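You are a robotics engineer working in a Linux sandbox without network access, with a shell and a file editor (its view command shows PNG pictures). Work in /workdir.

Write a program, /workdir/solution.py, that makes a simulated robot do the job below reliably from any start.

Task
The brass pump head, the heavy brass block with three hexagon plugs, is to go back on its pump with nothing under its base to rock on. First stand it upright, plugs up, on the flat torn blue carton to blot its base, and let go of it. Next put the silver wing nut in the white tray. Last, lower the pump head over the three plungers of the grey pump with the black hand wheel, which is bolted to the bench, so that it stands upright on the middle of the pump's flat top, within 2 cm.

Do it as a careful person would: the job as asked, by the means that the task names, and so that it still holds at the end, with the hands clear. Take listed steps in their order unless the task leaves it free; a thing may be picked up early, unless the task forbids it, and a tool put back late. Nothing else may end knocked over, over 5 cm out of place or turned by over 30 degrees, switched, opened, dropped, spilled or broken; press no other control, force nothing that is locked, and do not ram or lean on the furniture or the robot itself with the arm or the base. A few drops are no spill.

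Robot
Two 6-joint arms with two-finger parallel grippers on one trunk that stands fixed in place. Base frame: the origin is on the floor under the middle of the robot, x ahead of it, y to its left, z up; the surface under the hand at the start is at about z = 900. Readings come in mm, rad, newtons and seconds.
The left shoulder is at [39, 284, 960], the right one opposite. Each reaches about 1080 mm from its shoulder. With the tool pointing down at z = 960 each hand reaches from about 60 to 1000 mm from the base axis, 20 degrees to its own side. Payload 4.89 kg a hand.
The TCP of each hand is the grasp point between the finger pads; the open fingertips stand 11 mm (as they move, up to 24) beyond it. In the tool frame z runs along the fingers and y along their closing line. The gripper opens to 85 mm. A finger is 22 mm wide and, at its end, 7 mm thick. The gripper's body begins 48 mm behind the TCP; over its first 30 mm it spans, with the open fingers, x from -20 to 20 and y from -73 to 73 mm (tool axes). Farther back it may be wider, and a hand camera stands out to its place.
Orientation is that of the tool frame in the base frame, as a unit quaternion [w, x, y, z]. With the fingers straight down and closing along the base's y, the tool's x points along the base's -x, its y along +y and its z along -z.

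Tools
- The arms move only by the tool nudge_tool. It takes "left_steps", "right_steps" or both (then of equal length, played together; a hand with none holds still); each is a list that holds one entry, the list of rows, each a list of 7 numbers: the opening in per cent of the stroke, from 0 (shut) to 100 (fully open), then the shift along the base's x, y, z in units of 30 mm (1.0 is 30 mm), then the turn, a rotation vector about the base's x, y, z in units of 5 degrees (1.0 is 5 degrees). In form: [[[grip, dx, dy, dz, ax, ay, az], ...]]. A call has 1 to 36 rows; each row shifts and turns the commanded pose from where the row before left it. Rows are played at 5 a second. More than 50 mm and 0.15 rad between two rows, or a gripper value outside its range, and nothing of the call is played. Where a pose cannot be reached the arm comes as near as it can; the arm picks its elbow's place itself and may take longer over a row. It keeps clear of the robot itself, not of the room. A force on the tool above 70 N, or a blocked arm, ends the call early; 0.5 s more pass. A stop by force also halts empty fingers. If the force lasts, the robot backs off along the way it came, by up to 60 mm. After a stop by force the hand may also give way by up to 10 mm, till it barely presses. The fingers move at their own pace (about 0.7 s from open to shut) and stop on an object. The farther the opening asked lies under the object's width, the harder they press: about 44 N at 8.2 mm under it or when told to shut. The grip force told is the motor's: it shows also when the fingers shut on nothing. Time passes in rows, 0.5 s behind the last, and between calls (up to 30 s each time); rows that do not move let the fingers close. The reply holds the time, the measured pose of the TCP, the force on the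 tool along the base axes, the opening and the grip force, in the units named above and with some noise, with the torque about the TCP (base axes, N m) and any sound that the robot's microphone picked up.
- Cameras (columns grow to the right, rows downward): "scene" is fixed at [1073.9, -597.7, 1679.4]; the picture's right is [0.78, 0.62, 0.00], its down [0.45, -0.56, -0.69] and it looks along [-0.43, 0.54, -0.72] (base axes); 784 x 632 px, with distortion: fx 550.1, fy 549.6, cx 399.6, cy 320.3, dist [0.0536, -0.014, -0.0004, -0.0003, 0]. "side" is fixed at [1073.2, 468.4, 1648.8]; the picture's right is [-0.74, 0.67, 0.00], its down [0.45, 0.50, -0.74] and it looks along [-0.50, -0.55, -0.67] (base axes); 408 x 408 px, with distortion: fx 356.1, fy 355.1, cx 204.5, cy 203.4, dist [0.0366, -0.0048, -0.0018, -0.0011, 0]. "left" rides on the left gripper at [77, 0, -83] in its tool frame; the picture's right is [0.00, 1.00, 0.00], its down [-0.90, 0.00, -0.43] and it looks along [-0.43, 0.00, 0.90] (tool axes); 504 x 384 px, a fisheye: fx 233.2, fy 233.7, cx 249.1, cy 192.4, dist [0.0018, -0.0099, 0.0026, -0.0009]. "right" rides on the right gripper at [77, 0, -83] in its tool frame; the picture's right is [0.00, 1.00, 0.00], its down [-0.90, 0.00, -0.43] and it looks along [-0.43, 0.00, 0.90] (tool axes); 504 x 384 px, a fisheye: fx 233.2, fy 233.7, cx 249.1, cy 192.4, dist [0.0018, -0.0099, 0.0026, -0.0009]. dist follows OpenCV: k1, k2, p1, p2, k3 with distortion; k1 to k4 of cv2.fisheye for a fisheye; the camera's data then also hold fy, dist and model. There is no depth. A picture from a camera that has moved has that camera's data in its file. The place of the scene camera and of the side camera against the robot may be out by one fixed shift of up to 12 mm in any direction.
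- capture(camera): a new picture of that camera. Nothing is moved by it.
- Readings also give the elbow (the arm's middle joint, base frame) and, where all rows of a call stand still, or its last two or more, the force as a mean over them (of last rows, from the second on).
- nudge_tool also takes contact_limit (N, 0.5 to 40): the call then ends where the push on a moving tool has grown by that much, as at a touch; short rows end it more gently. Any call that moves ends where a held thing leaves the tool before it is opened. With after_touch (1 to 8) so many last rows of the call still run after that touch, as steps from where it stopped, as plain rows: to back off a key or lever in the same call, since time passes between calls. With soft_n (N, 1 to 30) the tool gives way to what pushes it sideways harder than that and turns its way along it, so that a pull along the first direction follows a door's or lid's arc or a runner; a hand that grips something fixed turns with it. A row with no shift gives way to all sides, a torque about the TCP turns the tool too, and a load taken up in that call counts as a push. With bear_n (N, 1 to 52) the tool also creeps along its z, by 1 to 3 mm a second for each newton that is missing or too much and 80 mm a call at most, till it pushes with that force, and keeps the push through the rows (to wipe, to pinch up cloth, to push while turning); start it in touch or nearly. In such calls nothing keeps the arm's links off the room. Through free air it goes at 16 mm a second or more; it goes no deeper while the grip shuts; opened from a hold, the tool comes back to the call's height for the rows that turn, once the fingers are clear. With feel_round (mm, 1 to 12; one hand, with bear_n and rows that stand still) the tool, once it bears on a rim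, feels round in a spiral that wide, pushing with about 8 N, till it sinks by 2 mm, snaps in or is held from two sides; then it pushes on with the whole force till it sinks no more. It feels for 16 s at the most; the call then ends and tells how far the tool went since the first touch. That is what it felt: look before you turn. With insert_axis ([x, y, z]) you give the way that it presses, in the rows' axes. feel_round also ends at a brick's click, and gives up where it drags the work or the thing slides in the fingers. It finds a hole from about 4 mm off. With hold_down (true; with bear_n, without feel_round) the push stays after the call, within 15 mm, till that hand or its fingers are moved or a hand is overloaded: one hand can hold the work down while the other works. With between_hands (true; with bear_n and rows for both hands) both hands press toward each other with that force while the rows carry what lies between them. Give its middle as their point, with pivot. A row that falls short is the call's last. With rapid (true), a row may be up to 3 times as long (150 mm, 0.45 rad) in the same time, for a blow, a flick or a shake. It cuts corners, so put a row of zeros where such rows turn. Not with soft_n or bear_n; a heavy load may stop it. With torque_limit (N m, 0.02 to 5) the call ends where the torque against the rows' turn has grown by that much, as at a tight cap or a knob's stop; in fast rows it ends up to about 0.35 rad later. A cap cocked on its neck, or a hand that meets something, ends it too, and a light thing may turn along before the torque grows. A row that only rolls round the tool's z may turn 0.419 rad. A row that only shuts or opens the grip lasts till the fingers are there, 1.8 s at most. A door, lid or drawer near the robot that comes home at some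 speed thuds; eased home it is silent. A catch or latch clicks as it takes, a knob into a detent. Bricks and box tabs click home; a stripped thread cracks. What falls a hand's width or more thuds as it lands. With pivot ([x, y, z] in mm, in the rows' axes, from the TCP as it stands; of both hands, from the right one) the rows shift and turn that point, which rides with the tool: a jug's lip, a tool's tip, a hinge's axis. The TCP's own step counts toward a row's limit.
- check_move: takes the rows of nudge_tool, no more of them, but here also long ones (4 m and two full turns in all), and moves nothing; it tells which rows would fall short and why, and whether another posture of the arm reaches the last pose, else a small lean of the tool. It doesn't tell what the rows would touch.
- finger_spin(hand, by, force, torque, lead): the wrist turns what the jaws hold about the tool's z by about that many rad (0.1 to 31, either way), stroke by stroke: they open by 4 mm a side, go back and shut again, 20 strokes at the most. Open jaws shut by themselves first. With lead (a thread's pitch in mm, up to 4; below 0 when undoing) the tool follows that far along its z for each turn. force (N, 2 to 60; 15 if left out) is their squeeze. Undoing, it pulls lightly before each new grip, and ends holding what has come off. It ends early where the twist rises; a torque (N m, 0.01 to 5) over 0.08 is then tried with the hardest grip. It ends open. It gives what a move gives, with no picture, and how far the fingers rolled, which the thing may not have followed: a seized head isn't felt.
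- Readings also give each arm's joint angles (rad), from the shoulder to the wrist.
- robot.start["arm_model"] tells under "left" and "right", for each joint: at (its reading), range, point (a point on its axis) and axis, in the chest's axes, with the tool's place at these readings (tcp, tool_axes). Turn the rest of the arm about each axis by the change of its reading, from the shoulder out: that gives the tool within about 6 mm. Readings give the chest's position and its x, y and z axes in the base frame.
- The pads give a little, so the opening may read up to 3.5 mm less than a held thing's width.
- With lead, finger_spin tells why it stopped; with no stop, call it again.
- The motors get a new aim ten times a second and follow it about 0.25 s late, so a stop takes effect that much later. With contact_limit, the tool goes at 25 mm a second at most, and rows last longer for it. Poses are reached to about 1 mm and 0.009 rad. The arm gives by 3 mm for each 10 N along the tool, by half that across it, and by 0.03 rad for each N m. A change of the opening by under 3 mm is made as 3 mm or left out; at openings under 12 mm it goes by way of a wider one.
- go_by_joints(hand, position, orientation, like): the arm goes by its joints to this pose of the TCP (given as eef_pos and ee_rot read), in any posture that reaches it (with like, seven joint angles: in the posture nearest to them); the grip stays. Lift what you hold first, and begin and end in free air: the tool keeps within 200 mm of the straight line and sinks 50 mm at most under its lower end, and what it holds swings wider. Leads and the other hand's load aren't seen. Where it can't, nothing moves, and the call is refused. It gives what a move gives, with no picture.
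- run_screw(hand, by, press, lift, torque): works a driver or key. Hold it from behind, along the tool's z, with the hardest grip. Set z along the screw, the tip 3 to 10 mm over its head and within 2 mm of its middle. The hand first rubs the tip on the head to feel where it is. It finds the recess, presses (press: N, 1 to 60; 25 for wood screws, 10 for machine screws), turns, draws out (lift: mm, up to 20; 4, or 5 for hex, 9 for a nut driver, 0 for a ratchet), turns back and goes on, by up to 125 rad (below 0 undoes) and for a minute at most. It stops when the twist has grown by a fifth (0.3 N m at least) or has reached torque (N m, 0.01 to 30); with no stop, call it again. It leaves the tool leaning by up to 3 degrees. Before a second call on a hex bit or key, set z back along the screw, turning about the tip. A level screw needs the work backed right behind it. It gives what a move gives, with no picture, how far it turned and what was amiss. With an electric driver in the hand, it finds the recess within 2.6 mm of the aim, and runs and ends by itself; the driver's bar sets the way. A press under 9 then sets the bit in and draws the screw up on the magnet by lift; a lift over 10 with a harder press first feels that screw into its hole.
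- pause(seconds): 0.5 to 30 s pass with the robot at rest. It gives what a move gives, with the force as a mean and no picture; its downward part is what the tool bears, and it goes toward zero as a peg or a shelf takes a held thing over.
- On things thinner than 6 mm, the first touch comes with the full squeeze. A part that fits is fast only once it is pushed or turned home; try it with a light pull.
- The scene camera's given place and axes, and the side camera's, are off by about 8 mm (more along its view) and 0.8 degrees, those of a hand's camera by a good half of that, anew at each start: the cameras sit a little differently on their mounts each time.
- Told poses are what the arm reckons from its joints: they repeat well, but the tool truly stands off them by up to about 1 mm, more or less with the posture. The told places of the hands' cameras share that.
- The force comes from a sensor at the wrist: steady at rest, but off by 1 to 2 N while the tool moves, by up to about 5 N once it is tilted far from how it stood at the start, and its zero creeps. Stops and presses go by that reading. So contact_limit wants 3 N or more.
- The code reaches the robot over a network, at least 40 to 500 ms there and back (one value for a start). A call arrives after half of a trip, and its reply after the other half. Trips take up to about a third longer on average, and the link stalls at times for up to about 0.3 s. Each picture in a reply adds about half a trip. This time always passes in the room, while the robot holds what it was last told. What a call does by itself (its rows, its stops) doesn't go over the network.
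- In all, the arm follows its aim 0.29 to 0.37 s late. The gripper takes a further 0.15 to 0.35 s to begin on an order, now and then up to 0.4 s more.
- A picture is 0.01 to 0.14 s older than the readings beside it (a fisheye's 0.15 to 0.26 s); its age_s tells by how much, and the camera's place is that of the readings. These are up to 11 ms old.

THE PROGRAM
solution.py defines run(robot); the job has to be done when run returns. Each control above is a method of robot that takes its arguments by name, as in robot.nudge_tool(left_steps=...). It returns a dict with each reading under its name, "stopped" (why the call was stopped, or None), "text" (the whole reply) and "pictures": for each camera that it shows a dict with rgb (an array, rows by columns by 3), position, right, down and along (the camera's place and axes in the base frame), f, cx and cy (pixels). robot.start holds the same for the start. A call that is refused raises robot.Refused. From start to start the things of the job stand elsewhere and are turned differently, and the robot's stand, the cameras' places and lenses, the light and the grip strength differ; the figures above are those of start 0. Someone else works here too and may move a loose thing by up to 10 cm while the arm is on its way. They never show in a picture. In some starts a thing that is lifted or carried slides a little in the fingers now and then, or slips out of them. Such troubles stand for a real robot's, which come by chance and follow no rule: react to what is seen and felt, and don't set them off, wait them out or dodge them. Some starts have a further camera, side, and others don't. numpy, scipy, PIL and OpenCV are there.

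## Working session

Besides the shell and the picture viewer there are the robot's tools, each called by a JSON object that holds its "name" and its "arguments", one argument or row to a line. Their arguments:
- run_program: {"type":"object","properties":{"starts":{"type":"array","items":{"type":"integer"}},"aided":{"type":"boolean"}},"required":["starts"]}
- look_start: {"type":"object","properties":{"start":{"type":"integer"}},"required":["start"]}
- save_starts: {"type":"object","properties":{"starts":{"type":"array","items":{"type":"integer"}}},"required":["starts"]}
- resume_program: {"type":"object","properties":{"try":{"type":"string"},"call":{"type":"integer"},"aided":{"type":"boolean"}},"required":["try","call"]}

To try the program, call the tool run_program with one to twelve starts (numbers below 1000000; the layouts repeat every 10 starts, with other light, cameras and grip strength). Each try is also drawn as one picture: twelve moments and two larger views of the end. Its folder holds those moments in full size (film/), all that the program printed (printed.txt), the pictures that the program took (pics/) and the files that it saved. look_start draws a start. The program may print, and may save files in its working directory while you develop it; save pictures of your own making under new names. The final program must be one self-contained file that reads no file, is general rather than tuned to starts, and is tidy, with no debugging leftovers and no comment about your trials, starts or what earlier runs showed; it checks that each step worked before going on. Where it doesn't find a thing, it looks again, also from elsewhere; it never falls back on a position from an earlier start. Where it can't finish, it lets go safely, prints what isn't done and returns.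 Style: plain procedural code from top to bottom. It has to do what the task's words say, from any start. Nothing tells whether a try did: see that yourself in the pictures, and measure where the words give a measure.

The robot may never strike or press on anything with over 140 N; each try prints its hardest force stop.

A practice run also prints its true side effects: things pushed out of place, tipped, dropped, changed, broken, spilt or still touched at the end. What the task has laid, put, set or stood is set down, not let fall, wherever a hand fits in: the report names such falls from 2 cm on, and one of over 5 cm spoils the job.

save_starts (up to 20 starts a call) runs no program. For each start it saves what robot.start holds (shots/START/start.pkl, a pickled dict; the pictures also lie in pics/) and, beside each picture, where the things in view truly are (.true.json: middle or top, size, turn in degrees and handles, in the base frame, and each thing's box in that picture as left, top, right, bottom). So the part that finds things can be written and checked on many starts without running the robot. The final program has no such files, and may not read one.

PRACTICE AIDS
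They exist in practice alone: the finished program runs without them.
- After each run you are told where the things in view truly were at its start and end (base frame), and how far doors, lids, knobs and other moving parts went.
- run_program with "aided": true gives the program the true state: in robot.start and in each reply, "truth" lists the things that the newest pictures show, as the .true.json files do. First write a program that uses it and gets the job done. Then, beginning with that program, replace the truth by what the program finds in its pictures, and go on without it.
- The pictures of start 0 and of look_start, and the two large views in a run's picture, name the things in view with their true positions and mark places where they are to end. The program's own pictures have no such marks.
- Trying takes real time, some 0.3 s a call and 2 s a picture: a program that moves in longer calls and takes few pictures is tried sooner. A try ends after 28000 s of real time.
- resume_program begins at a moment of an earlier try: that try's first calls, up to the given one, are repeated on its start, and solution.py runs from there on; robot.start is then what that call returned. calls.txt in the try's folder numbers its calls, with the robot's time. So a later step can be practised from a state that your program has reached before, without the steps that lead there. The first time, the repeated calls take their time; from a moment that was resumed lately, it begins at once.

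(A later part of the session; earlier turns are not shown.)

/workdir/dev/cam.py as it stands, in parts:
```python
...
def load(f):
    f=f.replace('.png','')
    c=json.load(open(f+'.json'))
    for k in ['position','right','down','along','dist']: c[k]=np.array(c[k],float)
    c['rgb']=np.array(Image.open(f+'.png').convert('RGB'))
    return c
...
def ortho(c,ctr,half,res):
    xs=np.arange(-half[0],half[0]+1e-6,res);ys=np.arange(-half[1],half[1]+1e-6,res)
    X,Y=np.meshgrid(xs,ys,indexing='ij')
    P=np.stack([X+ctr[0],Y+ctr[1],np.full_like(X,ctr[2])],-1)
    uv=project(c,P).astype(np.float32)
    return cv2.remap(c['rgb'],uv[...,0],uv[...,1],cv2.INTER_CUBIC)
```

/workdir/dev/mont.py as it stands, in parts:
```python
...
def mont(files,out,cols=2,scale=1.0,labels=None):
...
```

{"name": "run_program", "arguments": {
  "starts": [22,23,24,25,27,28,29,30,31,32],
  "aided": true
}}

```text
start 22: the program ran to its end; ended at 231 s after 159 calls; force stops 0; side effects: none; picture: runs/008_start22/film.png
truly, at the start (base frame, mm): brass pump head middle [500.0, 200.0, 924.0], turned -90.0 degrees; torn carton middle [882.0, -265.0, 907.0], turned -172.0 degrees; wing nut middle [749.0, 157.0, 992.0], turned -90.0 degrees; white sorting tray middle [418.0, -19.0, 909.0], turned -85.0 degrees; pump deck top [740.0, 210.0, 982.0], turned -90.0 degrees; valve plug middle [500.0, 200.0, 951.0], turned -90.0 degrees; valve plug middle [500.0, 170.0, 951.0], turned -90.0 degrees; valve plug middle [500.0, 230.0, 951.0], turned -90.0 degrees; large o-ring middle [619.0, -86.0, 901.0], turned 20.0 degrees; large o-ring middle [627.0, -63.0, 902.0], turned -70.0 degrees; large o-ring middle [636.0, -65.0, 901.0], turned 0.0 degrees; scuffed brass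 spacer middle [651.0, -200.0, 904.0], turned -70.0 degrees; water seal middle [630.0, -231.0, 902.0], turned 10.0 degrees; back-up washer middle [671.0, -83.0, 901.0], turned -90.0 degrees; back-up washer middle [679.0, -84.0, 902.0], turned -73.0 degrees; oil seal middle [670.0, -173.0, 902.0], turned -90.0 degrees
truly, at the end (base frame, mm): brass pump head middle [738.0, 210.0, 1010.0], turned -83.0 degrees; torn carton middle [882.0, -266.0, 907.0], turned -172.0 degrees; wing nut middle [420.0, -17.0, 909.0], turned 129.0 degrees; white sorting tray middle [418.0, -19.0, 909.0], turned -85.0 degrees; pump deck top [740.0, 210.0, 982.0], turned -90.0 degrees; seal carrier middle [700.0, -400.0, 906.0], turned -70.0 degrees
truly, parts that move: middle pump plunger slides from -4 (shut) to 4 (open) mm: 3.5 at the start, 3.5 to 3.5 on the way, 3.5 at the end; left pump plunger slides from -4 (shut) to 4 (open) mm: -0 at the start, -0 to -0 on the way, -0 at the end; right pump plunger slides from -4 (shut) to 4 (open) mm: -3.5 at the start, -3.5 to -3.5 on the way, -3.5 at the end; pump hand wheel turns from 0 (shut) to 360 (open) degrees: 0 at the start, 0 to 0 on the way, 0 at the end; torn carton flap turns from 0 (shut) to 120 (open) degrees: -0 at the start, -6 to -0 on the way, -5.8 at the end; top right spares cabinet drawer slides from 0 (shut) to 125 (open) mm: 0 at the start, 0 to 0 on the way, 0 at the end; middle right spares cabinet drawer slides from 0 (shut) to 125 (open) mm: 0 at the start, 0 to 0 on the way, 0 at the end; top third spares cabinet drawer slides from 0 (shut) to 125 (open) mm: 0 at the start, 0 to 0 on the way, 0 at the end

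start 23: the program ran to its end; ended at 179 s after 106 calls; force stops 0; side effects: none; picture: runs/008_start23/film.png
truly, at the start (base frame, mm): brass pump head middle [500.0, 200.0, 924.0], turned -90.0 degrees; torn carton middle [899.0, -273.0, 907.0], turned -134.0 degrees; wing nut middle [749.0, 157.0, 992.0], turned -90.0 degrees; white sorting tray middle [542.0, -224.0, 909.0], turned -178.0 degrees; pump deck top [740.0, 210.0, 982.0], turned -90.0 degrees; large o-ring middle [619.0, -86.0, 901.0], turned 20.0 degrees; valve plug middle [500.0, 170.0, 951.0], turned -90.0 degrees; large o-ring middle [627.0, -63.0, 902.0], turned -70.0 degrees; valve plug middle [500.0, 200.0, 951.0], turned -90.0 degrees; large o-ring middle [636.0, -65.0, 901.0], turned 0.0 degrees; water seal middle [630.0, -231.0, 902.0], turned 10.0 degrees; valve plug middle [500.0, 230.0, 951.0], turned -90.0 degrees; scuffed brass spacer middle [652.0, -199.0, 904.0], turned -70.0 degrees; oil seal middle [670.0, -173.0, 902.0], turned -90.0 degrees; water seal middle [649.0, -242.0, 902.0], turned -50.0 degrees; back-up washer middle [671.0, -83.0, 901.0], turned -90.0 degrees
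truly, at the end (base frame, mm): brass pump head middle [740.0, 210.0, 1006.0], turned -90.0 degrees; torn carton middle [900.0, -273.0, 907.0], turned -134.0 degrees; wing nut middle [542.0, -224.0, 914.0], turned -53.0 degrees; white sorting tray middle [542.0, -224.0, 909.0], turned -177.0 degrees; pump deck top [740.0, 210.0, 982.0], turned -90.0 degrees; shop rag middle [399.0, 729.0, 914.0], its own corners [[415.0, 795.0, 901.0], [437.0, 646.0, 903.0], [374.0, 662.0, 917.0], [373.0, 764.0, 901.0]], 42% lying open; seal carrier middle [700.0, -400.0, 906.0], turned -70.0 degrees
truly, parts that move: middle pump plunger slides from -4 (shut) to 4 (open) mm: 3.5 at the start, 3.5 to 3.5 on the way, 3.5 at the end; left pump plunger slides from -4 (shut) to 4 (open) mm: -0 at the start, -0 to -0 on the way, -0 at the end; right pump plunger slides from -4 (shut) to 4 (open) mm: -3.5 at the start, -3.5 to -3.5 on the way, -3.5 at the end; pump hand wheel turns from 0 (shut) to 360 (open) degrees: 0 at the start, 0 to 0 on the way, 0 at the end; torn carton flap turns from 0 (shut) to 120 (open) degrees: -0 at the start, -5.8 to -0 on the way, -5.8 at the end; top right spares cabinet drawer slides from 0 (shut) to 125 (open) mm: 0 at the start, 0 to 0 on the way, 0 at the end; middle right spares cabinet drawer slides from 0 (shut) to 125 (open) mm: 0 at the start, 0 to 0 on the way, 0 at the end; top third spares cabinet drawer slides from 0 (shut) to 125 (open) mm: 0 at the start, 0 to 0 on the way, 0 at the end

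start 24: the program ran to its end; ended at 162 s after 106 calls; force stops 0; side effects: none; picture: runs/008_start24/film.png
truly, at the start (base frame, mm): brass pump head middle [500.0, 100.0, 924.0], turned -90.0 degrees; torn carton middle [823.0, -300.0, 907.0], turned 64.0 degrees; wing nut middle [749.0, 57.0, 992.0], turned -90.0 degrees; white sorting tray middle [517.0, -272.0, 909.0], turned -66.0 degrees; pump deck top [740.0, 110.0, 982.0], turned -90.0 degrees; valve plug middle [500.0, 100.0, 951.0], turned -90.0 degrees; valve plug middle [500.0, 70.0, 951.0], turned -90.0 degrees; valve plug middle [500.0, 130.0, 951.0], turned -90.0 degrees; large o-ring middle [619.0, -186.0, 901.0], turned 20.0 degrees; large o-ring middle [627.0, -163.0, 902.0], turned -70.0 degrees; large o-ring middle [636.0, -165.0, 901.0], turned 0.0 degrees; scuffed brass spacer middle [651.0, -300.0, 904.0], turned -70.0 degrees; water seal middle [630.0, -331.0, 902.0], turned 10.0 degrees; back-up washer middle [671.0, -183.0, 901.0], turned -90.0 degrees; oil seal middle [670.0, -273.0, 902.0], turned -90.0 degrees; back-up washer middle [679.0, -184.0, 902.0], turned -73.0 degrees
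truly, at the end (base frame, mm): brass pump head middle [739.0, 111.0, 1006.0], turned -91.0 degrees; torn carton middle [821.0, -300.0, 907.0], turned 64.0 degrees; wing nut middle [518.0, -272.0, 914.0], turned -56.0 degrees; white sorting tray middle [517.0, -272.0, 909.0], turned -66.0 degrees; pump deck top [740.0, 110.0, 982.0], turned -90.0 degrees; shop rag middle [399.0, 629.0, 914.0], its own corners [[415.0, 695.0, 901.0], [437.0, 546.0, 903.0], [374.0, 562.0, 917.0], [373.0, 664.0, 901.0]], 42% lying open; seal carrier middle [700.0, -500.0, 906.0], turned -70.0 degrees; water seal middle [630.0, -331.0, 902.0], turned 10.0 degrees; water seal middle [649.0, -342.0, 902.0], turned -50.0 degrees; water seal middle [675.0, -353.0, 902.0], turned -90.0 degrees; scuffed brass spacer middle [651.0, -300.0, 904.0], turned -70.0 degrees
truly, parts that move: left pump plunger slides from -4 (shut) to 4 (open) mm: -0 at the start, -0 to -0 on the way, -0 at the end; middle pump plunger slides from -4 (shut) to 4 (open) mm: 3.5 at the start, 3.5 to 3.5 on the way, 3.5 at the end; pump hand wheel turns from 0 (shut) to 360 (open) degrees: 0 at the start, 0 to 0 on the way, 0 at the end; right pump plunger slides from -4 (shut) to 4 (open) mm: -3.5 at the start, -3.5 to -3.5 on the way, -3.5 at the end; torn carton flap turns from 0 (shut) to 120 (open) degrees: -0 at the start, -6.1 to -0 on the way, -6.1 at the end

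start 25: the program ran to its end; ended at 165 s after 106 calls; force stops 0; side effects: none; picture: runs/008_start25/film.png
truly, at the start (base frame, mm): brass pump head middle [450.0, 100.0, 924.0], turned -90.0 degrees; torn carton middle [858.0, -383.0, 907.0], turned -156.0 degrees; wing nut middle [699.0, 57.0, 992.0], turned -90.0 degrees; white sorting tray middle [424.0, -339.0, 909.0], turned 113.0 degrees; pump deck top [690.0, 110.0, 982.0], turned -90.0 degrees; valve plug middle [450.0, 100.0, 951.0], turned -90.0 degrees; valve plug middle [450.0, 70.0, 951.0], turned -90.0 degrees; valve plug middle [450.0, 130.0, 951.0], turned -90.0 degrees; middle pump plunger middle [690.0, 110.0, 991.0], slid to 3.5 (shut -4.0, open 4.0); worn oil seal middle [690.0, 80.0, 984.0], turned 10.0 degrees; worn oil seal middle [690.0, 110.0, 984.0], turned -40.0 degrees; right pump plunger middle [690.0, 80.0, 984.0], slid to -3.5 (shut -4.0, open 4.0); left pump plunger middle [690.0, 140.0, 987.0], slid to -0.0 (shut -4.0, open 4.0); worn oil seal middle [690.0, 140.0, 984.0], turned -90.0 degrees; water seal middle [580.0, -331.0, 902.0], turned 10.0 degrees; water seal middle [599.0, -342.0, 902.0], turned -50.0 degrees
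truly, at the end (base frame, mm): brass pump head middle [691.0, 110.0, 1006.0], turned -90.0 degrees; torn carton middle [859.0, -383.0, 907.0], turned -156.0 degrees; wing nut middle [424.0, -339.0, 914.0], turned -64.0 degrees; white sorting tray middle [424.0, -339.0, 909.0], turned 113.0 degrees; pump deck top [690.0, 110.0, 982.0], turned -90.0 degrees; shop rag middle [349.0, 629.0, 914.0], its own corners [[365.0, 695.0, 901.0], [387.0, 546.0, 903.0], [324.0, 562.0, 917.0], [323.0, 664.0, 901.0]], 42% lying open; seal carrier middle [650.0, -500.0, 906.0], turned -70.0 degrees; water seal middle [580.0, -331.0, 902.0], turned 10.0 degrees; water seal middle [599.0, -342.0, 902.0], turned -50.0 degrees; water seal middle [625.0, -353.0, 902.0], turned -90.0 degrees; scuffed brass spacer middle [601.0, -300.0, 904.0], turned -70.0 degrees; clean brass spacer middle [628.0, -327.0, 904.0], turned -12.0 degrees; nail brush middle [720.0, 510.0, 917.0], turned -80.0 degrees; clean brass spacer middle [653.0, -337.0, 904.0], turned -11.0 degrees; steel dip cup middle [705.0, -650.0, 925.0], turned -90.0 degrees; seal carrier middle [720.0, -495.0, 906.0], turned -90.0 degrees
truly, parts that move: middle pump plunger slides from -4 (shut) to 4 (open) mm: 3.5 at the start, 3.5 to 3.5 on the way, 3.5 at the end; right pump plunger slides from -4 (shut) to 4 (open) mm: -3.5 at the start, -3.5 to -3.5 on the way, -3.5 at the end; left pump plunger slides from -4 (shut) to 4 (open) mm: -0 at the start, -0 to -0 on the way, -0 at the end; pump hand wheel turns from 0 (shut) to 360 (open) degrees: 0 at the start, 0 to 0 on the way, 0 at the end; torn carton flap turns from 0 (shut) to 120 (open) degrees: -0 at the start, -4.8 to -0 on the way, -4.8 at the end; top right spares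 cabinet drawer slides from 0 (shut) to 125 (open) mm: 0 at the start, 0 to 0 on the way, 0 at the end; middle right spares cabinet drawer slides from 0 (shut) to 125 (open) mm: 0 at the start, 0 to 0 on the way, 0 at the end; bottom right spares cabinet drawer slides from 0 (shut) to 125 (open) mm: 0 at the start, 0 to 0 on the way, 0 at the end

start 27: the program ran to its end; ended at 200 s after 141 calls; force stops 1, the hardest at 70 N; side effects: none; picture: runs/008_start27/film.png
truly, at the start (base frame, mm): brass pump head middle [450.0, 200.0, 924.0], turned -90.0 degrees; torn carton middle [859.0, 37.0, 907.0], turned 11.0 degrees; wing nut middle [686.0, 163.0, 992.0], turned -3.0 degrees; white sorting tray middle [361.0, -50.0, 909.0], turned -73.0 degrees; pump deck top [690.0, 210.0, 982.0], turned -90.0 degrees; valve plug middle [450.0, 230.0, 951.0], turned -90.0 degrees; valve plug middle [450.0, 200.0, 951.0], turned -90.0 degrees; valve plug middle [450.0, 170.0, 951.0], turned -90.0 degrees; large o-ring middle [569.0, -86.0, 901.0], turned 20.0 degrees; large o-ring middle [577.0, -63.0, 902.0], turned -70.0 degrees; large o-ring middle [586.0, -65.0, 901.0], turned 0.0 degrees; left pump plunger middle [690.0, 240.0, 987.0], slid to -0.0 (shut -4.0, open 4.0); worn oil seal middle [690.0, 240.0, 984.0], turned -90.0 degrees; middle pump plunger middle [690.0, 210.0, 991.0], slid to 3.5 (shut -4.0, open 4.0); hex key middle [580.0, 85.0, 902.0], turned -10.0 degrees; back-up washer middle [621.0, -83.0, 901.0], turned -90.0 degrees
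truly, at the end (base frame, mm): brass pump head middle [689.0, 209.0, 1006.0], turned -90.0 degrees; torn carton middle [857.0, 38.0, 907.0], turned 11.0 degrees; wing nut middle [375.0, -96.0, 909.0], turned 8.0 degrees; white sorting tray middle [367.0, -55.0, 909.0], turned -80.0 degrees; pump deck top [690.0, 210.0, 982.0], turned -90.0 degrees; shop rag middle [349.0, 729.0, 914.0], its own corners [[365.0, 795.0, 901.0], [387.0, 646.0, 903.0], [324.0, 662.0, 917.0], [323.0, 764.0, 901.0]], 42% lying open; seal carrier middle [650.0, -400.0, 906.0], turned -70.0 degrees; steel dip cup middle [705.0, -550.0, 925.0], turned -90.0 degrees; nail brush middle [720.0, 610.0, 917.0], turned -80.0 degrees; valve plug middle [689.0, 239.0, 1033.0], turned -90.0 degrees; pump hand wheel middle [690.0, 296.0, 948.0], turned to 0.1 degrees (shut 0.0, open 360.0)
truly, parts that move: left pump plunger slides from -4 (shut) to 4 (open) mm: -0 at the start, -0 to -0 on the way, -0 at the end; middle pump plunger slides from -4 (shut) to 4 (open) mm: 3.5 at the start, 3.5 to 3.5 on the way, 3.5 at the end; right pump plunger slides from -4 (shut) to 4 (open) mm: -3.5 at the start, -4.2 to -3.5 on the way, -3.5 at the end; pump hand wheel turns from 0 (shut) to 360 (open) degrees: 0 at the start, 0 to 0.1 on the way, 0.1 at the end; torn carton flap turns from 0 (shut) to 120 (open) degrees: -0 at the start, -5.9 to -0 on the way, -5.9 at the end; top left spares cabinet drawer slides from 0 (shut) to 125 (open) mm: 0 at the start, 0 to 0 on the way, 0 at the end; middle left spares cabinet drawer slides from 0 (shut) to 125 (open) mm: 0 at the start, 0 to 0 on the way, 0 at the end; bottom left spares cabinet drawer slides from 0 (shut) to 125 (open) mm: 0 at the start, 0 to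 0 on the way, 0 at the end

start 28: the program ran to its end; ended at 260 s after 125 calls; force stops 0; side effects: none; picture: runs/008_start28/film.png
truly, at the start (base frame, mm): brass pump head middle [500.0, 150.0, 924.0], turned -90.0 degrees; torn carton middle [865.0, -219.0, 907.0], turned -154.0 degrees; wing nut middle [749.0, 107.0, 992.0], turned -90.0 degrees; white sorting tray middle [515.0, -186.0, 909.0], turned 16.0 degrees; pump deck top [740.0, 160.0, 982.0], turned -90.0 degrees; valve plug middle [500.0, 180.0, 951.0], turned -90.0 degrees; valve plug middle [500.0, 150.0, 951.0], turned -90.0 degrees; valve plug middle [500.0, 120.0, 951.0], turned -90.0 degrees; left pump plunger middle [740.0, 190.0, 987.0], slid to -0.0 (shut -4.0, open 4.0); middle pump plunger middle [740.0, 160.0, 991.0], slid to 3.5 (shut -4.0, open 4.0); worn oil seal middle [740.0, 190.0, 984.0], turned -90.0 degrees; worn oil seal middle [740.0, 160.0, 984.0], turned -40.0 degrees; worn oil seal middle [740.0, 130.0, 984.0], turned 10.0 degrees; right pump plunger middle [740.0, 130.0, 984.0], slid to -3.5 (shut -4.0, open 4.0); large o-ring middle [619.0, -136.0, 901.0], turned 20.0 degrees; large o-ring middle [627.0, -113.0, 902.0], turned -70.0 degrees
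truly, at the end (base frame, mm): brass pump head middle [740.0, 160.0, 1006.0], turned -89.0 degrees; torn carton middle [867.0, -219.0, 907.0], turned -154.0 degrees; wing nut middle [516.0, -187.0, 914.0], turned -53.0 degrees; white sorting tray middle [515.0, -186.0, 909.0], turned 16.0 degrees; pump deck top [740.0, 160.0, 982.0], turned -90.0 degrees; shop rag middle [399.0, 679.0, 914.0], its own corners [[415.0, 745.0, 901.0], [437.0, 596.0, 903.0], [374.0, 612.0, 917.0], [373.0, 714.0, 901.0]], 42% lying open; seal carrier middle [700.0, -450.0, 906.0], turned -70.0 degrees; water seal middle [630.0, -281.0, 902.0], turned 10.0 degrees
truly, parts that move: left pump plunger slides from -4 (shut) to 4 (open) mm: -0 at the start, -0 to -0 on the way, -0 at the end; middle pump plunger slides from -4 (shut) to 4 (open) mm: 3.5 at the start, 3.5 to 3.5 on the way, 3.5 at the end; right pump plunger slides from -4 (shut) to 4 (open) mm: -3.5 at the start, -3.5 to -3.5 on the way, -3.5 at the end; pump hand wheel turns from 0 (shut) to 360 (open) degrees: 0 at the start, 0 to 0 on the way, 0 at the end; torn carton flap turns from 0 (shut) to 120 (open) degrees: -0 at the start, -6.1 to -0 on the way, -6.1 at the end; top third spares cabinet drawer slides from 0 (shut) to 125 (open) mm: 0 at the start, 0 to 0 on the way, 0 at the end

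start 29: the program ran to its end; ended at 203 s after 106 calls; force stops 0; side effects: none; picture: runs/008_start29/film.png
truly, at the start (base frame, mm): brass pump head middle [550.0, 100.0, 924.0], turned -90.0 degrees; torn carton middle [878.0, -352.0, 907.0], turned -36.0 degrees; wing nut middle [799.0, 57.0, 992.0], turned -90.0 degrees; white sorting tray middle [588.0, -358.0, 909.0], turned 99.0 degrees; pump deck top [790.0, 110.0, 982.0], turned -90.0 degrees; valve plug middle [550.0, 70.0, 951.0], turned -90.0 degrees; valve plug middle [550.0, 100.0, 951.0], turned -90.0 degrees; valve plug middle [550.0, 130.0, 951.0], turned -90.0 degrees; water seal middle [680.0, -331.0, 902.0], turned 10.0 degrees; scuffed brass spacer middle [702.0, -299.0, 904.0], turned -70.0 degrees; water seal middle [699.0, -342.0, 902.0], turned -50.0 degrees; large o-ring middle [669.0, -186.0, 901.0], turned 20.0 degrees; oil seal middle [720.0, -273.0, 902.0], turned -90.0 degrees; water seal middle [725.0, -353.0, 902.0], turned -90.0 degrees; clean brass spacer middle [728.0, -327.0, 904.0], turned -12.0 degrees; large o-ring middle [677.0, -163.0, 902.0], turned -70.0 degrees
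truly, at the end (base frame, mm): brass pump head middle [790.0, 109.0, 1006.0], turned -89.0 degrees; torn carton middle [878.0, -351.0, 907.0], turned -36.0 degrees; wing nut middle [593.0, -365.0, 914.0], turned 125.0 degrees; white sorting tray middle [588.0, -358.0, 909.0], turned 99.0 degrees; pump deck top [790.0, 110.0, 982.0], turned -90.0 degrees; shop rag middle [449.0, 629.0, 914.0], its own corners [[465.0, 695.0, 901.0], [487.0, 546.0, 903.0], [424.0, 562.0, 917.0], [423.0, 664.0, 901.0]], 42% lying open
truly, parts that move: left pump plunger slides from -4 (shut) to 4 (open) mm: -0 at the start, -0 to -0 on the way, -0 at the end; middle pump plunger slides from -4 (shut) to 4 (open) mm: 3.5 at the start, 3.5 to 3.5 on the way, 3.5 at the end; pump hand wheel turns from 0 (shut) to 360 (open) degrees: 0 at the start, 0 to 0 on the way, 0 at the end; right pump plunger slides from -4 (shut) to 4 (open) mm: -3.5 at the start, -3.5 to -3.5 on the way, -3.5 at the end; torn carton flap turns from 0 (shut) to 120 (open) degrees: -0 at the start, -6.1 to -0 on the way, -5.9 at the end

start 30: the program ran to its end; ended at 143 s after 91 calls; force stops 0; side effects: none; picture: runs/008_start30/film.png
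truly, at the start (base frame, mm): brass pump head middle [550.0, 150.0, 924.0], turned -90.0 degrees; torn carton middle [860.0, -331.0, 908.0], turned -4.0 degrees; wing nut middle [799.0, 107.0, 992.0], turned -90.0 degrees; white sorting tray middle [425.0, -48.0, 909.0], turned -169.0 degrees; pump deck top [790.0, 160.0, 982.0], turned -90.0 degrees; valve plug middle [550.0, 180.0, 951.0], turned -90.0 degrees; valve plug middle [550.0, 150.0, 951.0], turned -90.0 degrees; valve plug middle [550.0, 120.0, 951.0], turned -90.0 degrees; left pump plunger middle [790.0, 190.0, 987.0], slid to -0.0 (shut -4.0, open 4.0); middle pump plunger middle [790.0, 160.0, 991.0], slid to 3.5 (shut -4.0, open 4.0); worn oil seal middle [790.0, 190.0, 984.0], turned -90.0 degrees; worn oil seal middle [790.0, 160.0, 984.0], turned -40.0 degrees; worn oil seal middle [790.0, 130.0, 984.0], turned 10.0 degrees; right pump plunger middle [790.0, 130.0, 984.0], slid to -3.5 (shut -4.0, open 4.0); pump hand wheel middle [790.0, 246.0, 948.0], turned to 0.0 degrees (shut 0.0, open 360.0); hex key middle [680.0, 35.0, 902.0], turned -10.0 degrees
truly, at the end (base frame, mm): brass pump head middle [790.0, 159.0, 1006.0], turned -89.0 degrees; torn carton middle [859.0, -331.0, 908.0], turned -4.0 degrees; wing nut middle [423.0, -48.0, 914.0], turned -52.0 degrees; white sorting tray middle [425.0, -48.0, 909.0], turned -169.0 degrees; pump deck top [790.0, 160.0, 982.0], turned -90.0 degrees; shop rag middle [449.0, 679.0, 914.0], its own corners [[465.0, 745.0, 901.0], [487.0, 596.0, 903.0], [424.0, 612.0, 917.0], [423.0, 714.0, 901.0]], 42% lying open
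truly, parts that move: left pump plunger slides from -4 (shut) to 4 (open) mm: -0 at the start, -0 to -0 on the way, -0 at the end; middle pump plunger slides from -4 (shut) to 4 (open) mm: 3.5 at the start, 3.5 to 3.5 on the way, 3.5 at the end; right pump plunger slides from -4 (shut) to 4 (open) mm: -3.5 at the start, -3.5 to -3.5 on the way, -3.5 at the end; pump hand wheel turns from 0 (shut) to 360 (open) degrees: 0 at the start, 0 to 0 on the way, 0 at the end; torn carton flap turns from 0 (shut) to 120 (open) degrees: 2.4 at the start, 2.4 to 3.1 on the way, 2.4 at the end

start 31: the program ran to its end; ended at 161 s after 106 calls; force stops 0; side effects: none; picture: runs/008_start31/film.png
truly, at the start (base frame, mm): brass pump head middle [450.0, 150.0, 924.0], turned -90.0 degrees; torn carton middle [771.0, -218.0, 907.0], turned -49.0 degrees; wing nut middle [699.0, 107.0, 992.0], turned -90.0 degrees; white sorting tray middle [469.0, -294.0, 909.0], turned 144.0 degrees; pump deck top [690.0, 160.0, 982.0], turned -90.0 degrees; valve plug middle [450.0, 180.0, 951.0], turned -90.0 degrees; valve plug middle [450.0, 150.0, 951.0], turned -90.0 degrees; valve plug middle [450.0, 120.0, 951.0], turned -90.0 degrees; left pump plunger middle [690.0, 190.0, 987.0], slid to -0.0 (shut -4.0, open 4.0); worn oil seal middle [690.0, 190.0, 984.0], turned -90.0 degrees; middle pump plunger middle [690.0, 160.0, 991.0], slid to 3.5 (shut -4.0, open 4.0); worn oil seal middle [690.0, 160.0, 984.0], turned -40.0 degrees; worn oil seal middle [690.0, 130.0, 984.0], turned 10.0 degrees; right pump plunger middle [690.0, 130.0, 984.0], slid to -3.5 (shut -4.0, open 4.0); pump hand wheel middle [690.0, 246.0, 948.0], turned to 0.0 degrees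 (shut 0.0, open 360.0); hex key middle [580.0, 35.0, 902.0], turned -10.0 degrees
truly, at the end (base frame, mm): brass pump head middle [691.0, 159.0, 1006.0], turned -89.0 degrees; torn carton middle [771.0, -217.0, 907.0], turned -49.0 degrees; wing nut middle [470.0, -295.0, 914.0], turned -60.0 degrees; white sorting tray middle [469.0, -294.0, 909.0], turned 144.0 degrees; pump deck top [690.0, 160.0, 982.0], turned -90.0 degrees; shop rag middle [349.0, 679.0, 914.0], its own corners [[365.0, 745.0, 901.0], [387.0, 596.0, 903.0], [324.0, 612.0, 917.0], [323.0, 714.0, 901.0]], 42% lying open; seal carrier middle [650.0, -450.0, 906.0], turned -70.0 degrees; water seal middle [580.0, -281.0, 902.0], turned 10.0 degrees; steel dip cup middle [705.0, -600.0, 925.0], turned -90.0 degrees; water seal middle [599.0, -292.0, 902.0], turned -50.0 degrees; nail brush middle [720.0, 560.0, 917.0], turned -80.0 degrees; water seal middle [625.0, -303.0, 902.0], turned -90.0 degrees; seal carrier middle [720.0, -445.0, 906.0], turned -90.0 degrees; clean brass spacer middle [628.0, -277.0, 904.0], turned -12.0 degrees; scuffed brass spacer middle [601.0, -250.0, 904.0], turned -70.0 degrees
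truly, parts that move: left pump plunger slides from -4 (shut) to 4 (open) mm: -0 at the start, -0 to -0 on the way, -0 at the end; middle pump plunger slides from -4 (shut) to 4 (open) mm: 3.5 at the start, 3.5 to 3.5 on the way, 3.5 at the end; right pump plunger slides from -4 (shut) to 4 (open) mm: -3.5 at the start, -3.5 to -3.5 on the way, -3.5 at the end; pump hand wheel turns from 0 (shut) to 360 (open) degrees: 0 at the start, 0 to 0 on the way, 0 at the end; torn carton flap turns from 0 (shut) to 120 (open) degrees: -0 at the start, -4.2 to -0 on the way, -4.2 at the end

start 32: the program ran to its end; ended at 149 s after 91 calls; force stops 0; side effects: none; picture: runs/008_start32/film.png
truly, at the start (base frame, mm): brass pump head middle [500.0, 200.0, 924.0], turned -90.0 degrees; torn carton middle [882.0, -265.0, 907.0], turned -172.0 degrees; wing nut middle [749.0, 157.0, 992.0], turned -90.0 degrees; white sorting tray middle [418.0, -19.0, 909.0], turned -85.0 degrees; pump deck top [740.0, 210.0, 982.0], turned -90.0 degrees; valve plug middle [500.0, 230.0, 951.0], turned -90.0 degrees; valve plug middle [500.0, 200.0, 951.0], turned -90.0 degrees; valve plug middle [500.0, 170.0, 951.0], turned -90.0 degrees; left pump plunger middle [740.0, 240.0, 987.0], slid to -0.0 (shut -4.0, open 4.0); worn oil seal middle [740.0, 240.0, 984.0], turned -90.0 degrees; middle pump plunger middle [740.0, 210.0, 991.0], slid to 3.5 (shut -4.0, open 4.0); worn oil seal middle [740.0, 210.0, 984.0], turned -40.0 degrees; worn oil seal middle [740.0, 180.0, 984.0], turned 10.0 degrees; right pump plunger middle [740.0, 180.0, 984.0], slid to -3.5 (shut -4.0, open 4.0); pump hand wheel middle [740.0, 296.0, 948.0], turned to 0.0 degrees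 (shut 0.0, open 360.0); water seal middle [630.0, -231.0, 902.0], turned 10.0 degrees
truly, at the end (base frame, mm): brass pump head middle [740.0, 211.0, 1006.0], turned -89.0 degrees; torn carton middle [883.0, -265.0, 907.0], turned -172.0 degrees; wing nut middle [419.0, -20.0, 914.0], turned -51.0 degrees; white sorting tray middle [418.0, -19.0, 909.0], turned -85.0 degrees; pump deck top [740.0, 210.0, 982.0], turned -90.0 degrees; shop rag middle [399.0, 729.0, 914.0], its own corners [[415.0, 795.0, 901.0], [437.0, 646.0, 903.0], [374.0, 662.0, 917.0], [373.0, 764.0, 901.0]], 42% lying open; seal carrier middle [700.0, -400.0, 906.0], turned -70.0 degrees
truly, parts that move: left pump plunger slides from -4 (shut) to 4 (open) mm: -0 at the start, -0 to -0 on the way, -0 at the end; middle pump plunger slides from -4 (shut) to 4 (open) mm: 3.5 at the start, 3.5 to 3.5 on the way, 3.5 at the end; right pump plunger slides from -4 (shut) to 4 (open) mm: -3.5 at the start, -3.5 to -3.5 on the way, -3.5 at the end; pump hand wheel turns from 0 (shut) to 360 (open) degrees: 0 at the start, 0 to 0 on the way, 0 at the end; torn carton flap turns from 0 (shut) to 120 (open) degrees: -0 at the start, -6.1 to -0 on the way, -6 at the end; top right spares cabinet drawer slides from 0 (shut) to 125 (open) mm: 0 at the start, 0 to 0 on the way, 0 at the end; middle right spares cabinet drawer slides from 0 (shut) to 125 (open) mm: 0 at the start, 0 to 0 on the way, 0 at the end; top third spares cabinet drawer slides from 0 (shut) to 125 (open) mm: 0 at the start, 0 to 0 on the way, 0 at the end
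```

```bash
cd /workdir; cat > dev/trouble.py <<'E'
import sys,re,glob,numpy as np
for D in sys.argv[1:]:
    print(D); last={}
    for l in open(D+'/log.txt'):
        l=l.strip()
        m=re.match(r'(\S+) t=\S+ (.*?): .* tilt (\S+) rel \[(.*)\] w (\S+)',l)
        if not m:
            if l: print('  ',l[:200])
            continue
        tag,n=m[1],m[2];rel=np.array(m[4].split(),float)
        held=tag.split('_')[-1] in('lift','carry','over','down','tray') and ((n[0]=='b' and tag[0] in 'AB') or (n[1]=='i' and tag[0]=='n'))
        if held:
            k=tag[0]
            if k in last and np.abs(rel-last[k][0]).max()<2.5 and abs(float(m[3])-last[k][1])<2 : continue
            if k not in last and (n[0]=='w' and rel[2]<19 or n[0]=='b' and float(m[3])<5 and np.linalg.norm(rel)<33): last[k]=(rel,float(m[3])); continue
            last[k]=(rel,float(m[3]))
        if tag=='nut_after' and n[1]=='i' and m[3]=='0': continue
        print('  ',l.replace('brass pump ',''))
E
python3 dev/trouble.py runs/008*
```

```text
runs/008_start22
   plan right 0 10
   STOP t=34.3 stopped in row 5 (right hand): the held thing left the tool; the commanded pose is now the measured one w 0.0 at [500.8 199.8 993. ]
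   A_lift t=34.3 head: [491.0, 200.0, 924.0] yaw -88.0 tilt 0 rel [12. 10. 68.] w 0.0
   plan right 0 10
   A_lift t=60.7 head: [492.0, 199.0, 961.0] yaw -89.0 tilt 0 rel [ 5. -0. 30.] w 25.6
   STOP t=63.5 stopped in row 10 (right hand): the held thing left the tool; the commanded pose is now the measured one w 0.0 at [637.7  25.4 992.3]
   A_carry t=63.5 head: [588.0, 72.0, 927.0] yaw -94.0 tilt 6 rel [-36.  48.  72.] w 0.0
   plan right 0 10
   A_shut t=83.5 head: [590.0, 72.0, 927.0] yaw -95.0 tilt 4 rel [ 5. -2. 30.] w 26.5
   A_lift t=85.4 head: [589.0, 72.0, 938.0] yaw -95.0 tilt 1 rel [ 9. -1. 52.] w 18.7
   A_carry t=91.2 head: [884.0, -267.0, 939.0] yaw -83.0 tilt 2 rel [12. -1. 54.] w 18.7
   A_down t=94.3 head: [882.0, -265.0, 937.0] yaw -84.0 tilt 4 rel [12. -1. 54.] w 18.7
   STOP t=131.7 stopped in row 13 (left hand): the held thing left the tool; the commanded pose is now the measured one w 0.0 at [ 494.    21.3 1024.5]
   nut_tray t=131.7 wing nut: [538.0, 44.0, 910.0] yaw -63.0 tilt 0 rel [ -2.  49. 115.] w 0.0
   nut_hover t=142.8 wing nut: [485.0, 92.0, 910.0] yaw -76.0 tilt 0 rel [ 66. -26.  65.] w 25.9
   nut_open t=145.5 wing nut: [470.0, 113.0, 910.0] yaw -79.0 tilt 0 rel [25. -4. 17.] w 25.9
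   nut_shut t=147.8 wing nut: [473.0, 115.0, 910.0] yaw -60.0 tilt 1 rel [25.  0. 17.] w 2.9
   nut_lift t=150.5 wing nut: [472.0, 115.0, 1028.0] yaw -61.0 tilt 1 rel [26. -1. 17.] w 2.9
   nutlost t=158.1 wing nut: [502.0, -3.0, 905.0] yaw 157.0 tilt 114 rel [-102.  516.  297.] w 85.1
   nut_shut t=168.7 wing nut: [504.0, 0.0, 905.0] yaw 157.0 tilt 113 rel [-1.  3. 19.] w 17.3
   nut_lift t=171.6 wing nut: [503.0, 0.0, 1024.0] yaw 157.0 tilt 113 rel [ 0.  3. 19.] w 17.3
   nut_after t=184.4 wing nut: [420.0, -17.0, 909.0] yaw 129.0 tilt 114 rel [ 0.  3. 80.] w 84.8
   plan right 0 30
   B_carry t=206.6 head: [749.0, -227.0, 1040.0] yaw -77.0 tilt 1 rel [21. -0. 34.] w 25.2
   B_free t=222.0 head: [738.0, 210.0, 1010.0] yaw -83.0 tilt 5 rel [21.  2. 35.] w 59.9
runs/008_start23
   plan right 0 10
   A_down t=52.7 head: [898.0, -273.0, 937.0] yaw 136.0 tilt 3 rel [ 5. -1. 30.] w 25.5
   plan right 0 30
   B_carry t=154.5 head: [818.0, -32.0, 1047.0] yaw -90.0 tilt 2 rel [17. -0. 28.] w 25.2
   B_down t=166.6 head: [740.0, 209.0, 1006.0] yaw -90.0 tilt 0 rel [18. -1. 28.] w 25.2
runs/008_start24
   plan right 0 10
   A_carry t=42.1 head: [823.0, -300.0, 954.0] yaw 155.0 tilt 1 rel [ 7. -1. 39.] w 25.5
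   A_free t=49.2 head: [824.0, -299.0, 936.0] yaw 155.0 tilt 4 rel [ 7. -0. 41.] w 59.1
   plan right 0 10
   B_carry t=138.8 head: [782.0, -95.0, 1043.0] yaw -91.0 tilt 3 rel [ 7. -0. 36.] w 25.5
   B_down t=150.9 head: [739.0, 111.0, 1006.0] yaw -91.0 tilt 0 rel [ 6.  0. 36.] w 25.5
runs/008_start25
   plan right 0 10
   A_free t=51.3 head: [857.0, -383.0, 936.0] yaw 114.0 tilt 4 rel [ 5. -0. 32.] w 59.1
   plan right 0 10
   B_down t=154.6 head: [690.0, 109.0, 1006.0] yaw -90.0 tilt 0 rel [ 8.  0. 31.] w 25.5
runs/008_start27
   plan left 180 10
   STOP t=42.8 stopped in row 6 (left hand): the held thing left the tool; the commanded pose is now the measured one w 0.0 at [ 382.5  169.5 1080. ]
   A_carry t=42.8 head: [405.0, 176.0, 924.0] yaw -91.0 tilt 0 rel [ 35.  22. 152.] w 0.0
   plan left 180 10
   A_lift t=62.0 head: [405.0, 176.0, 962.0] yaw -91.0 tilt 0 rel [ 5.  0. 30.] w 25.6
   A_down t=78.0 head: [859.0, 37.0, 938.0] yaw -79.0 tilt 2 rel [ 6.  1. 30.] w 25.6
   A_free t=80.1 head: [860.0, 37.0, 936.0] yaw -79.0 tilt 4 rel [ 6.  2. 32.] w 59.2
   STOP t=99.3 stopped in row 6 (left hand): the force on the tool passed its limit at 70 N (the readings are from after the stop); the commanded pose is now the measured one w 25.3 at [ 685.6  163.  102
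   STOP t=102.9 stopped in row 3 (left hand): the held thing left the tool; the commanded pose is now the measured one w 0.0 at [ 685.8  163.  1043.9]
   nut_lift t=125.4 wing nut: [684.0, 166.0, 1009.0] yaw -3.0 tilt 3 rel [ 1.  1. 26.] w 3.2
   nutlost t=135.2 wing nut: [375.0, -88.0, 909.0] yaw 7.0 tilt 114 rel [ 25. 432. 291.] w 85.1
   nut_open t=145.2 wing nut: [375.0, -86.0, 909.0] yaw 17.0 tilt 114 rel [ 1.  5. 27.] w 31.7
   nut_open t=145.2 white sorting tray: [361.0, -45.0, 909.0] yaw -73.0 tilt 0 rel [10. 48. 27.] w 31.7
   nut_shut t=147.5 wing nut: [376.0, -94.0, 909.0] yaw 11.0 tilt 113 rel [ 1. -5. 31.] w 3.2
   nut_shut t=147.5 white sorting tray: [365.0, -53.0, 909.0] yaw -77.0 tilt 0 rel [ 7. 37. 31.] w 3.2
   STOP t=149.0 stopped in row 4 (left hand): the held thing left the tool; the commanded pose is now the measured one w 0.0 at [374.6 -87.5 975. ]
   nut_lift t=149.0 wing nut: [375.0, -96.0, 909.0] yaw 8.0 tilt 114 rel [ 0. -9. 66.] w 0.0
   nut_lift t=149.0 white sorting tray: [367.0, -55.0, 909.0] yaw -80.0 tilt 0 rel [ 3. 33. 66.] w 0.0
   plan left 180 10
   B_carry t=182.9 head: [690.0, 210.0, 1039.0] yaw -90.0 tilt 4 rel [ 6.  0. 35.] w 25.6
   B_down t=190.4 head: [689.0, 209.0, 1006.0] yaw -90.0 tilt 0 rel [ 5.  0. 35.] w 25.6
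runs/008_start28
   plan right 0 10
   STOP t=46.6 stopped in row 5 (right hand): the held thing left the tool; the commanded pose is now the measured one w 0.0 at [500.1 150.2 992.1]
   plan right 0 10
   A_carry t=87.4 head: [683.0, -34.0, 955.0] yaw -89.0 tilt 0 rel [ 6.  1. 36.] w 25.6
   A_carry t=94.4 head: [865.0, -218.0, 952.0] yaw 119.0 tilt 0 rel [ 8. -1. 41.] w 25.6
   A_free t=104.4 head: [864.0, -218.0, 936.0] yaw 118.0 tilt 4 rel [ 9. -1. 43.] w 59.2
   nut_tray t=178.0 wing nut: [516.0, -186.0, 1005.0] yaw -53.0 tilt 0 rel [-1.  1. 14.] w 12.4
   plan right 0 20
   B_lift t=218.9 head: [864.0, -219.0, 971.0] yaw 119.0 tilt 5 rel [10.  0. 29.] w 25.6
   B_down t=244.8 head: [740.0, 160.0, 1006.0] yaw -89.0 tilt 0 rel [11.  0. 29.] w 25.6
runs/008_start29
   plan right 0 10
   A_carry t=51.6 head: [879.0, -352.0, 960.0] yaw -126.0 tilt 0 rel [ 5. -0. 34.] w 25.5
   A_down t=58.0 head: [877.0, -352.0, 937.0] yaw -126.0 tilt 3 rel [ 5.  1. 35.] w 25.5
   STOP t=101.4 stopped in row 7 (left hand): the held thing left the tool; the commanded pose is now the measured one w 0.0 at [ 723.2  -90.9 1034.8]
   nut_tray t=101.4 wing nut: [749.0, -50.0, 910.0] yaw -104.0 tilt 0 rel [ 49.  31. 121.] w 0.0
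   nut_lift t=127.5 wing nut: [749.0, -50.0, 1028.0] yaw -104.0 tilt 1 rel [ 0. -0. 17.] w 12.3
   nut_tray t=133.2 wing nut: [591.0, -362.0, 1004.0] yaw 124.0 tilt 20 rel [-0.  1. 16.] w 12.3
   plan right 0 25
   B_down t=189.4 head: [790.0, 109.0, 1006.0] yaw -89.0 tilt 0 rel [13. -1. 29.] w 25.5
runs/008_start30
   plan right 0 10
   A_down t=46.8 head: [860.0, -331.0, 938.0] yaw -94.0 tilt 3 rel [ 5.  0. 29.] w 25.7
   A_free t=49.1 head: [861.0, -331.0, 936.0] yaw -94.0 tilt 4 rel [ 6. -1. 31.] w 59.1
   plan right 0 35
   B_down t=131.7 head: [790.0, 159.0, 1006.0] yaw -89.0 tilt 0 rel [19.  0. 25.] w 25.1
runs/008_start31
   plan right 0 10
   A_free t=48.6 head: [772.0, -219.0, 936.0] yaw -139.0 tilt 4 rel [ 5. -1. 31.] w 59.3
   plan right 0 10
   B_down t=150.3 head: [691.0, 159.0, 1006.0] yaw -89.0 tilt 0 rel [ 6. -1. 30.] w 25.5
runs/008_start32
   plan right 0 10
   A_free t=51.5 head: [883.0, -264.0, 936.0] yaw -82.0 tilt 4 rel [ 4.  0. 33.] w 59.2
   plan right 0 30
   B_lift t=120.4 head: [882.0, -265.0, 970.0] yaw -82.0 tilt 5 rel [17.  1. 28.] w 25.6
   B_down t=137.6 head: [740.0, 210.0, 1006.0] yaw -89.0 tilt 0 rel [16. -0. 28.] w 25.6
```

```bash
cd /workdir; cat > dev/data.py <<'E'
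import pickle,glob,numpy as np
def runs(pat='runs/00[78]_*'):
    for d in sorted(glob.glob(pat)):
        try: yield d,pickle.load(open(d+'/data.pkl','rb'))
        except FileNotFoundError: pass
def T(e): return {t['name']:t for t in e['truth']}
H='brass pump head';N='wing nut';C='torn carton';TR='white sorting tray';D='pump deck'
E
cat > dev/v1.py <<'E'
from data import *;from cam import *;from mont import mont
ims=[];lab=[]
for d,D_ in runs():
    k=0
    for e in D_[1:]:
        t=T(e)
        if N in t and e['cam']=='left' and (e['tag'] in('nutlost',) or e['tag']=='nut_hover' and t[N]['centre'][2]<950 or e['tag']=='deck' and (k:=k+1)==1+int(d[-1])%3 or e['tag']=='nut_after' and d[-1] in '2579'):
            ims.append(ortho(e['pic'],t[N]['centre'],(40,40),0.4));lab.append(d[-2:]+e['tag'])
print(len(ims));mont(ims,'view/a.png',7,1,lab)
E
python3 dev/v1.py
```

```text
31
```

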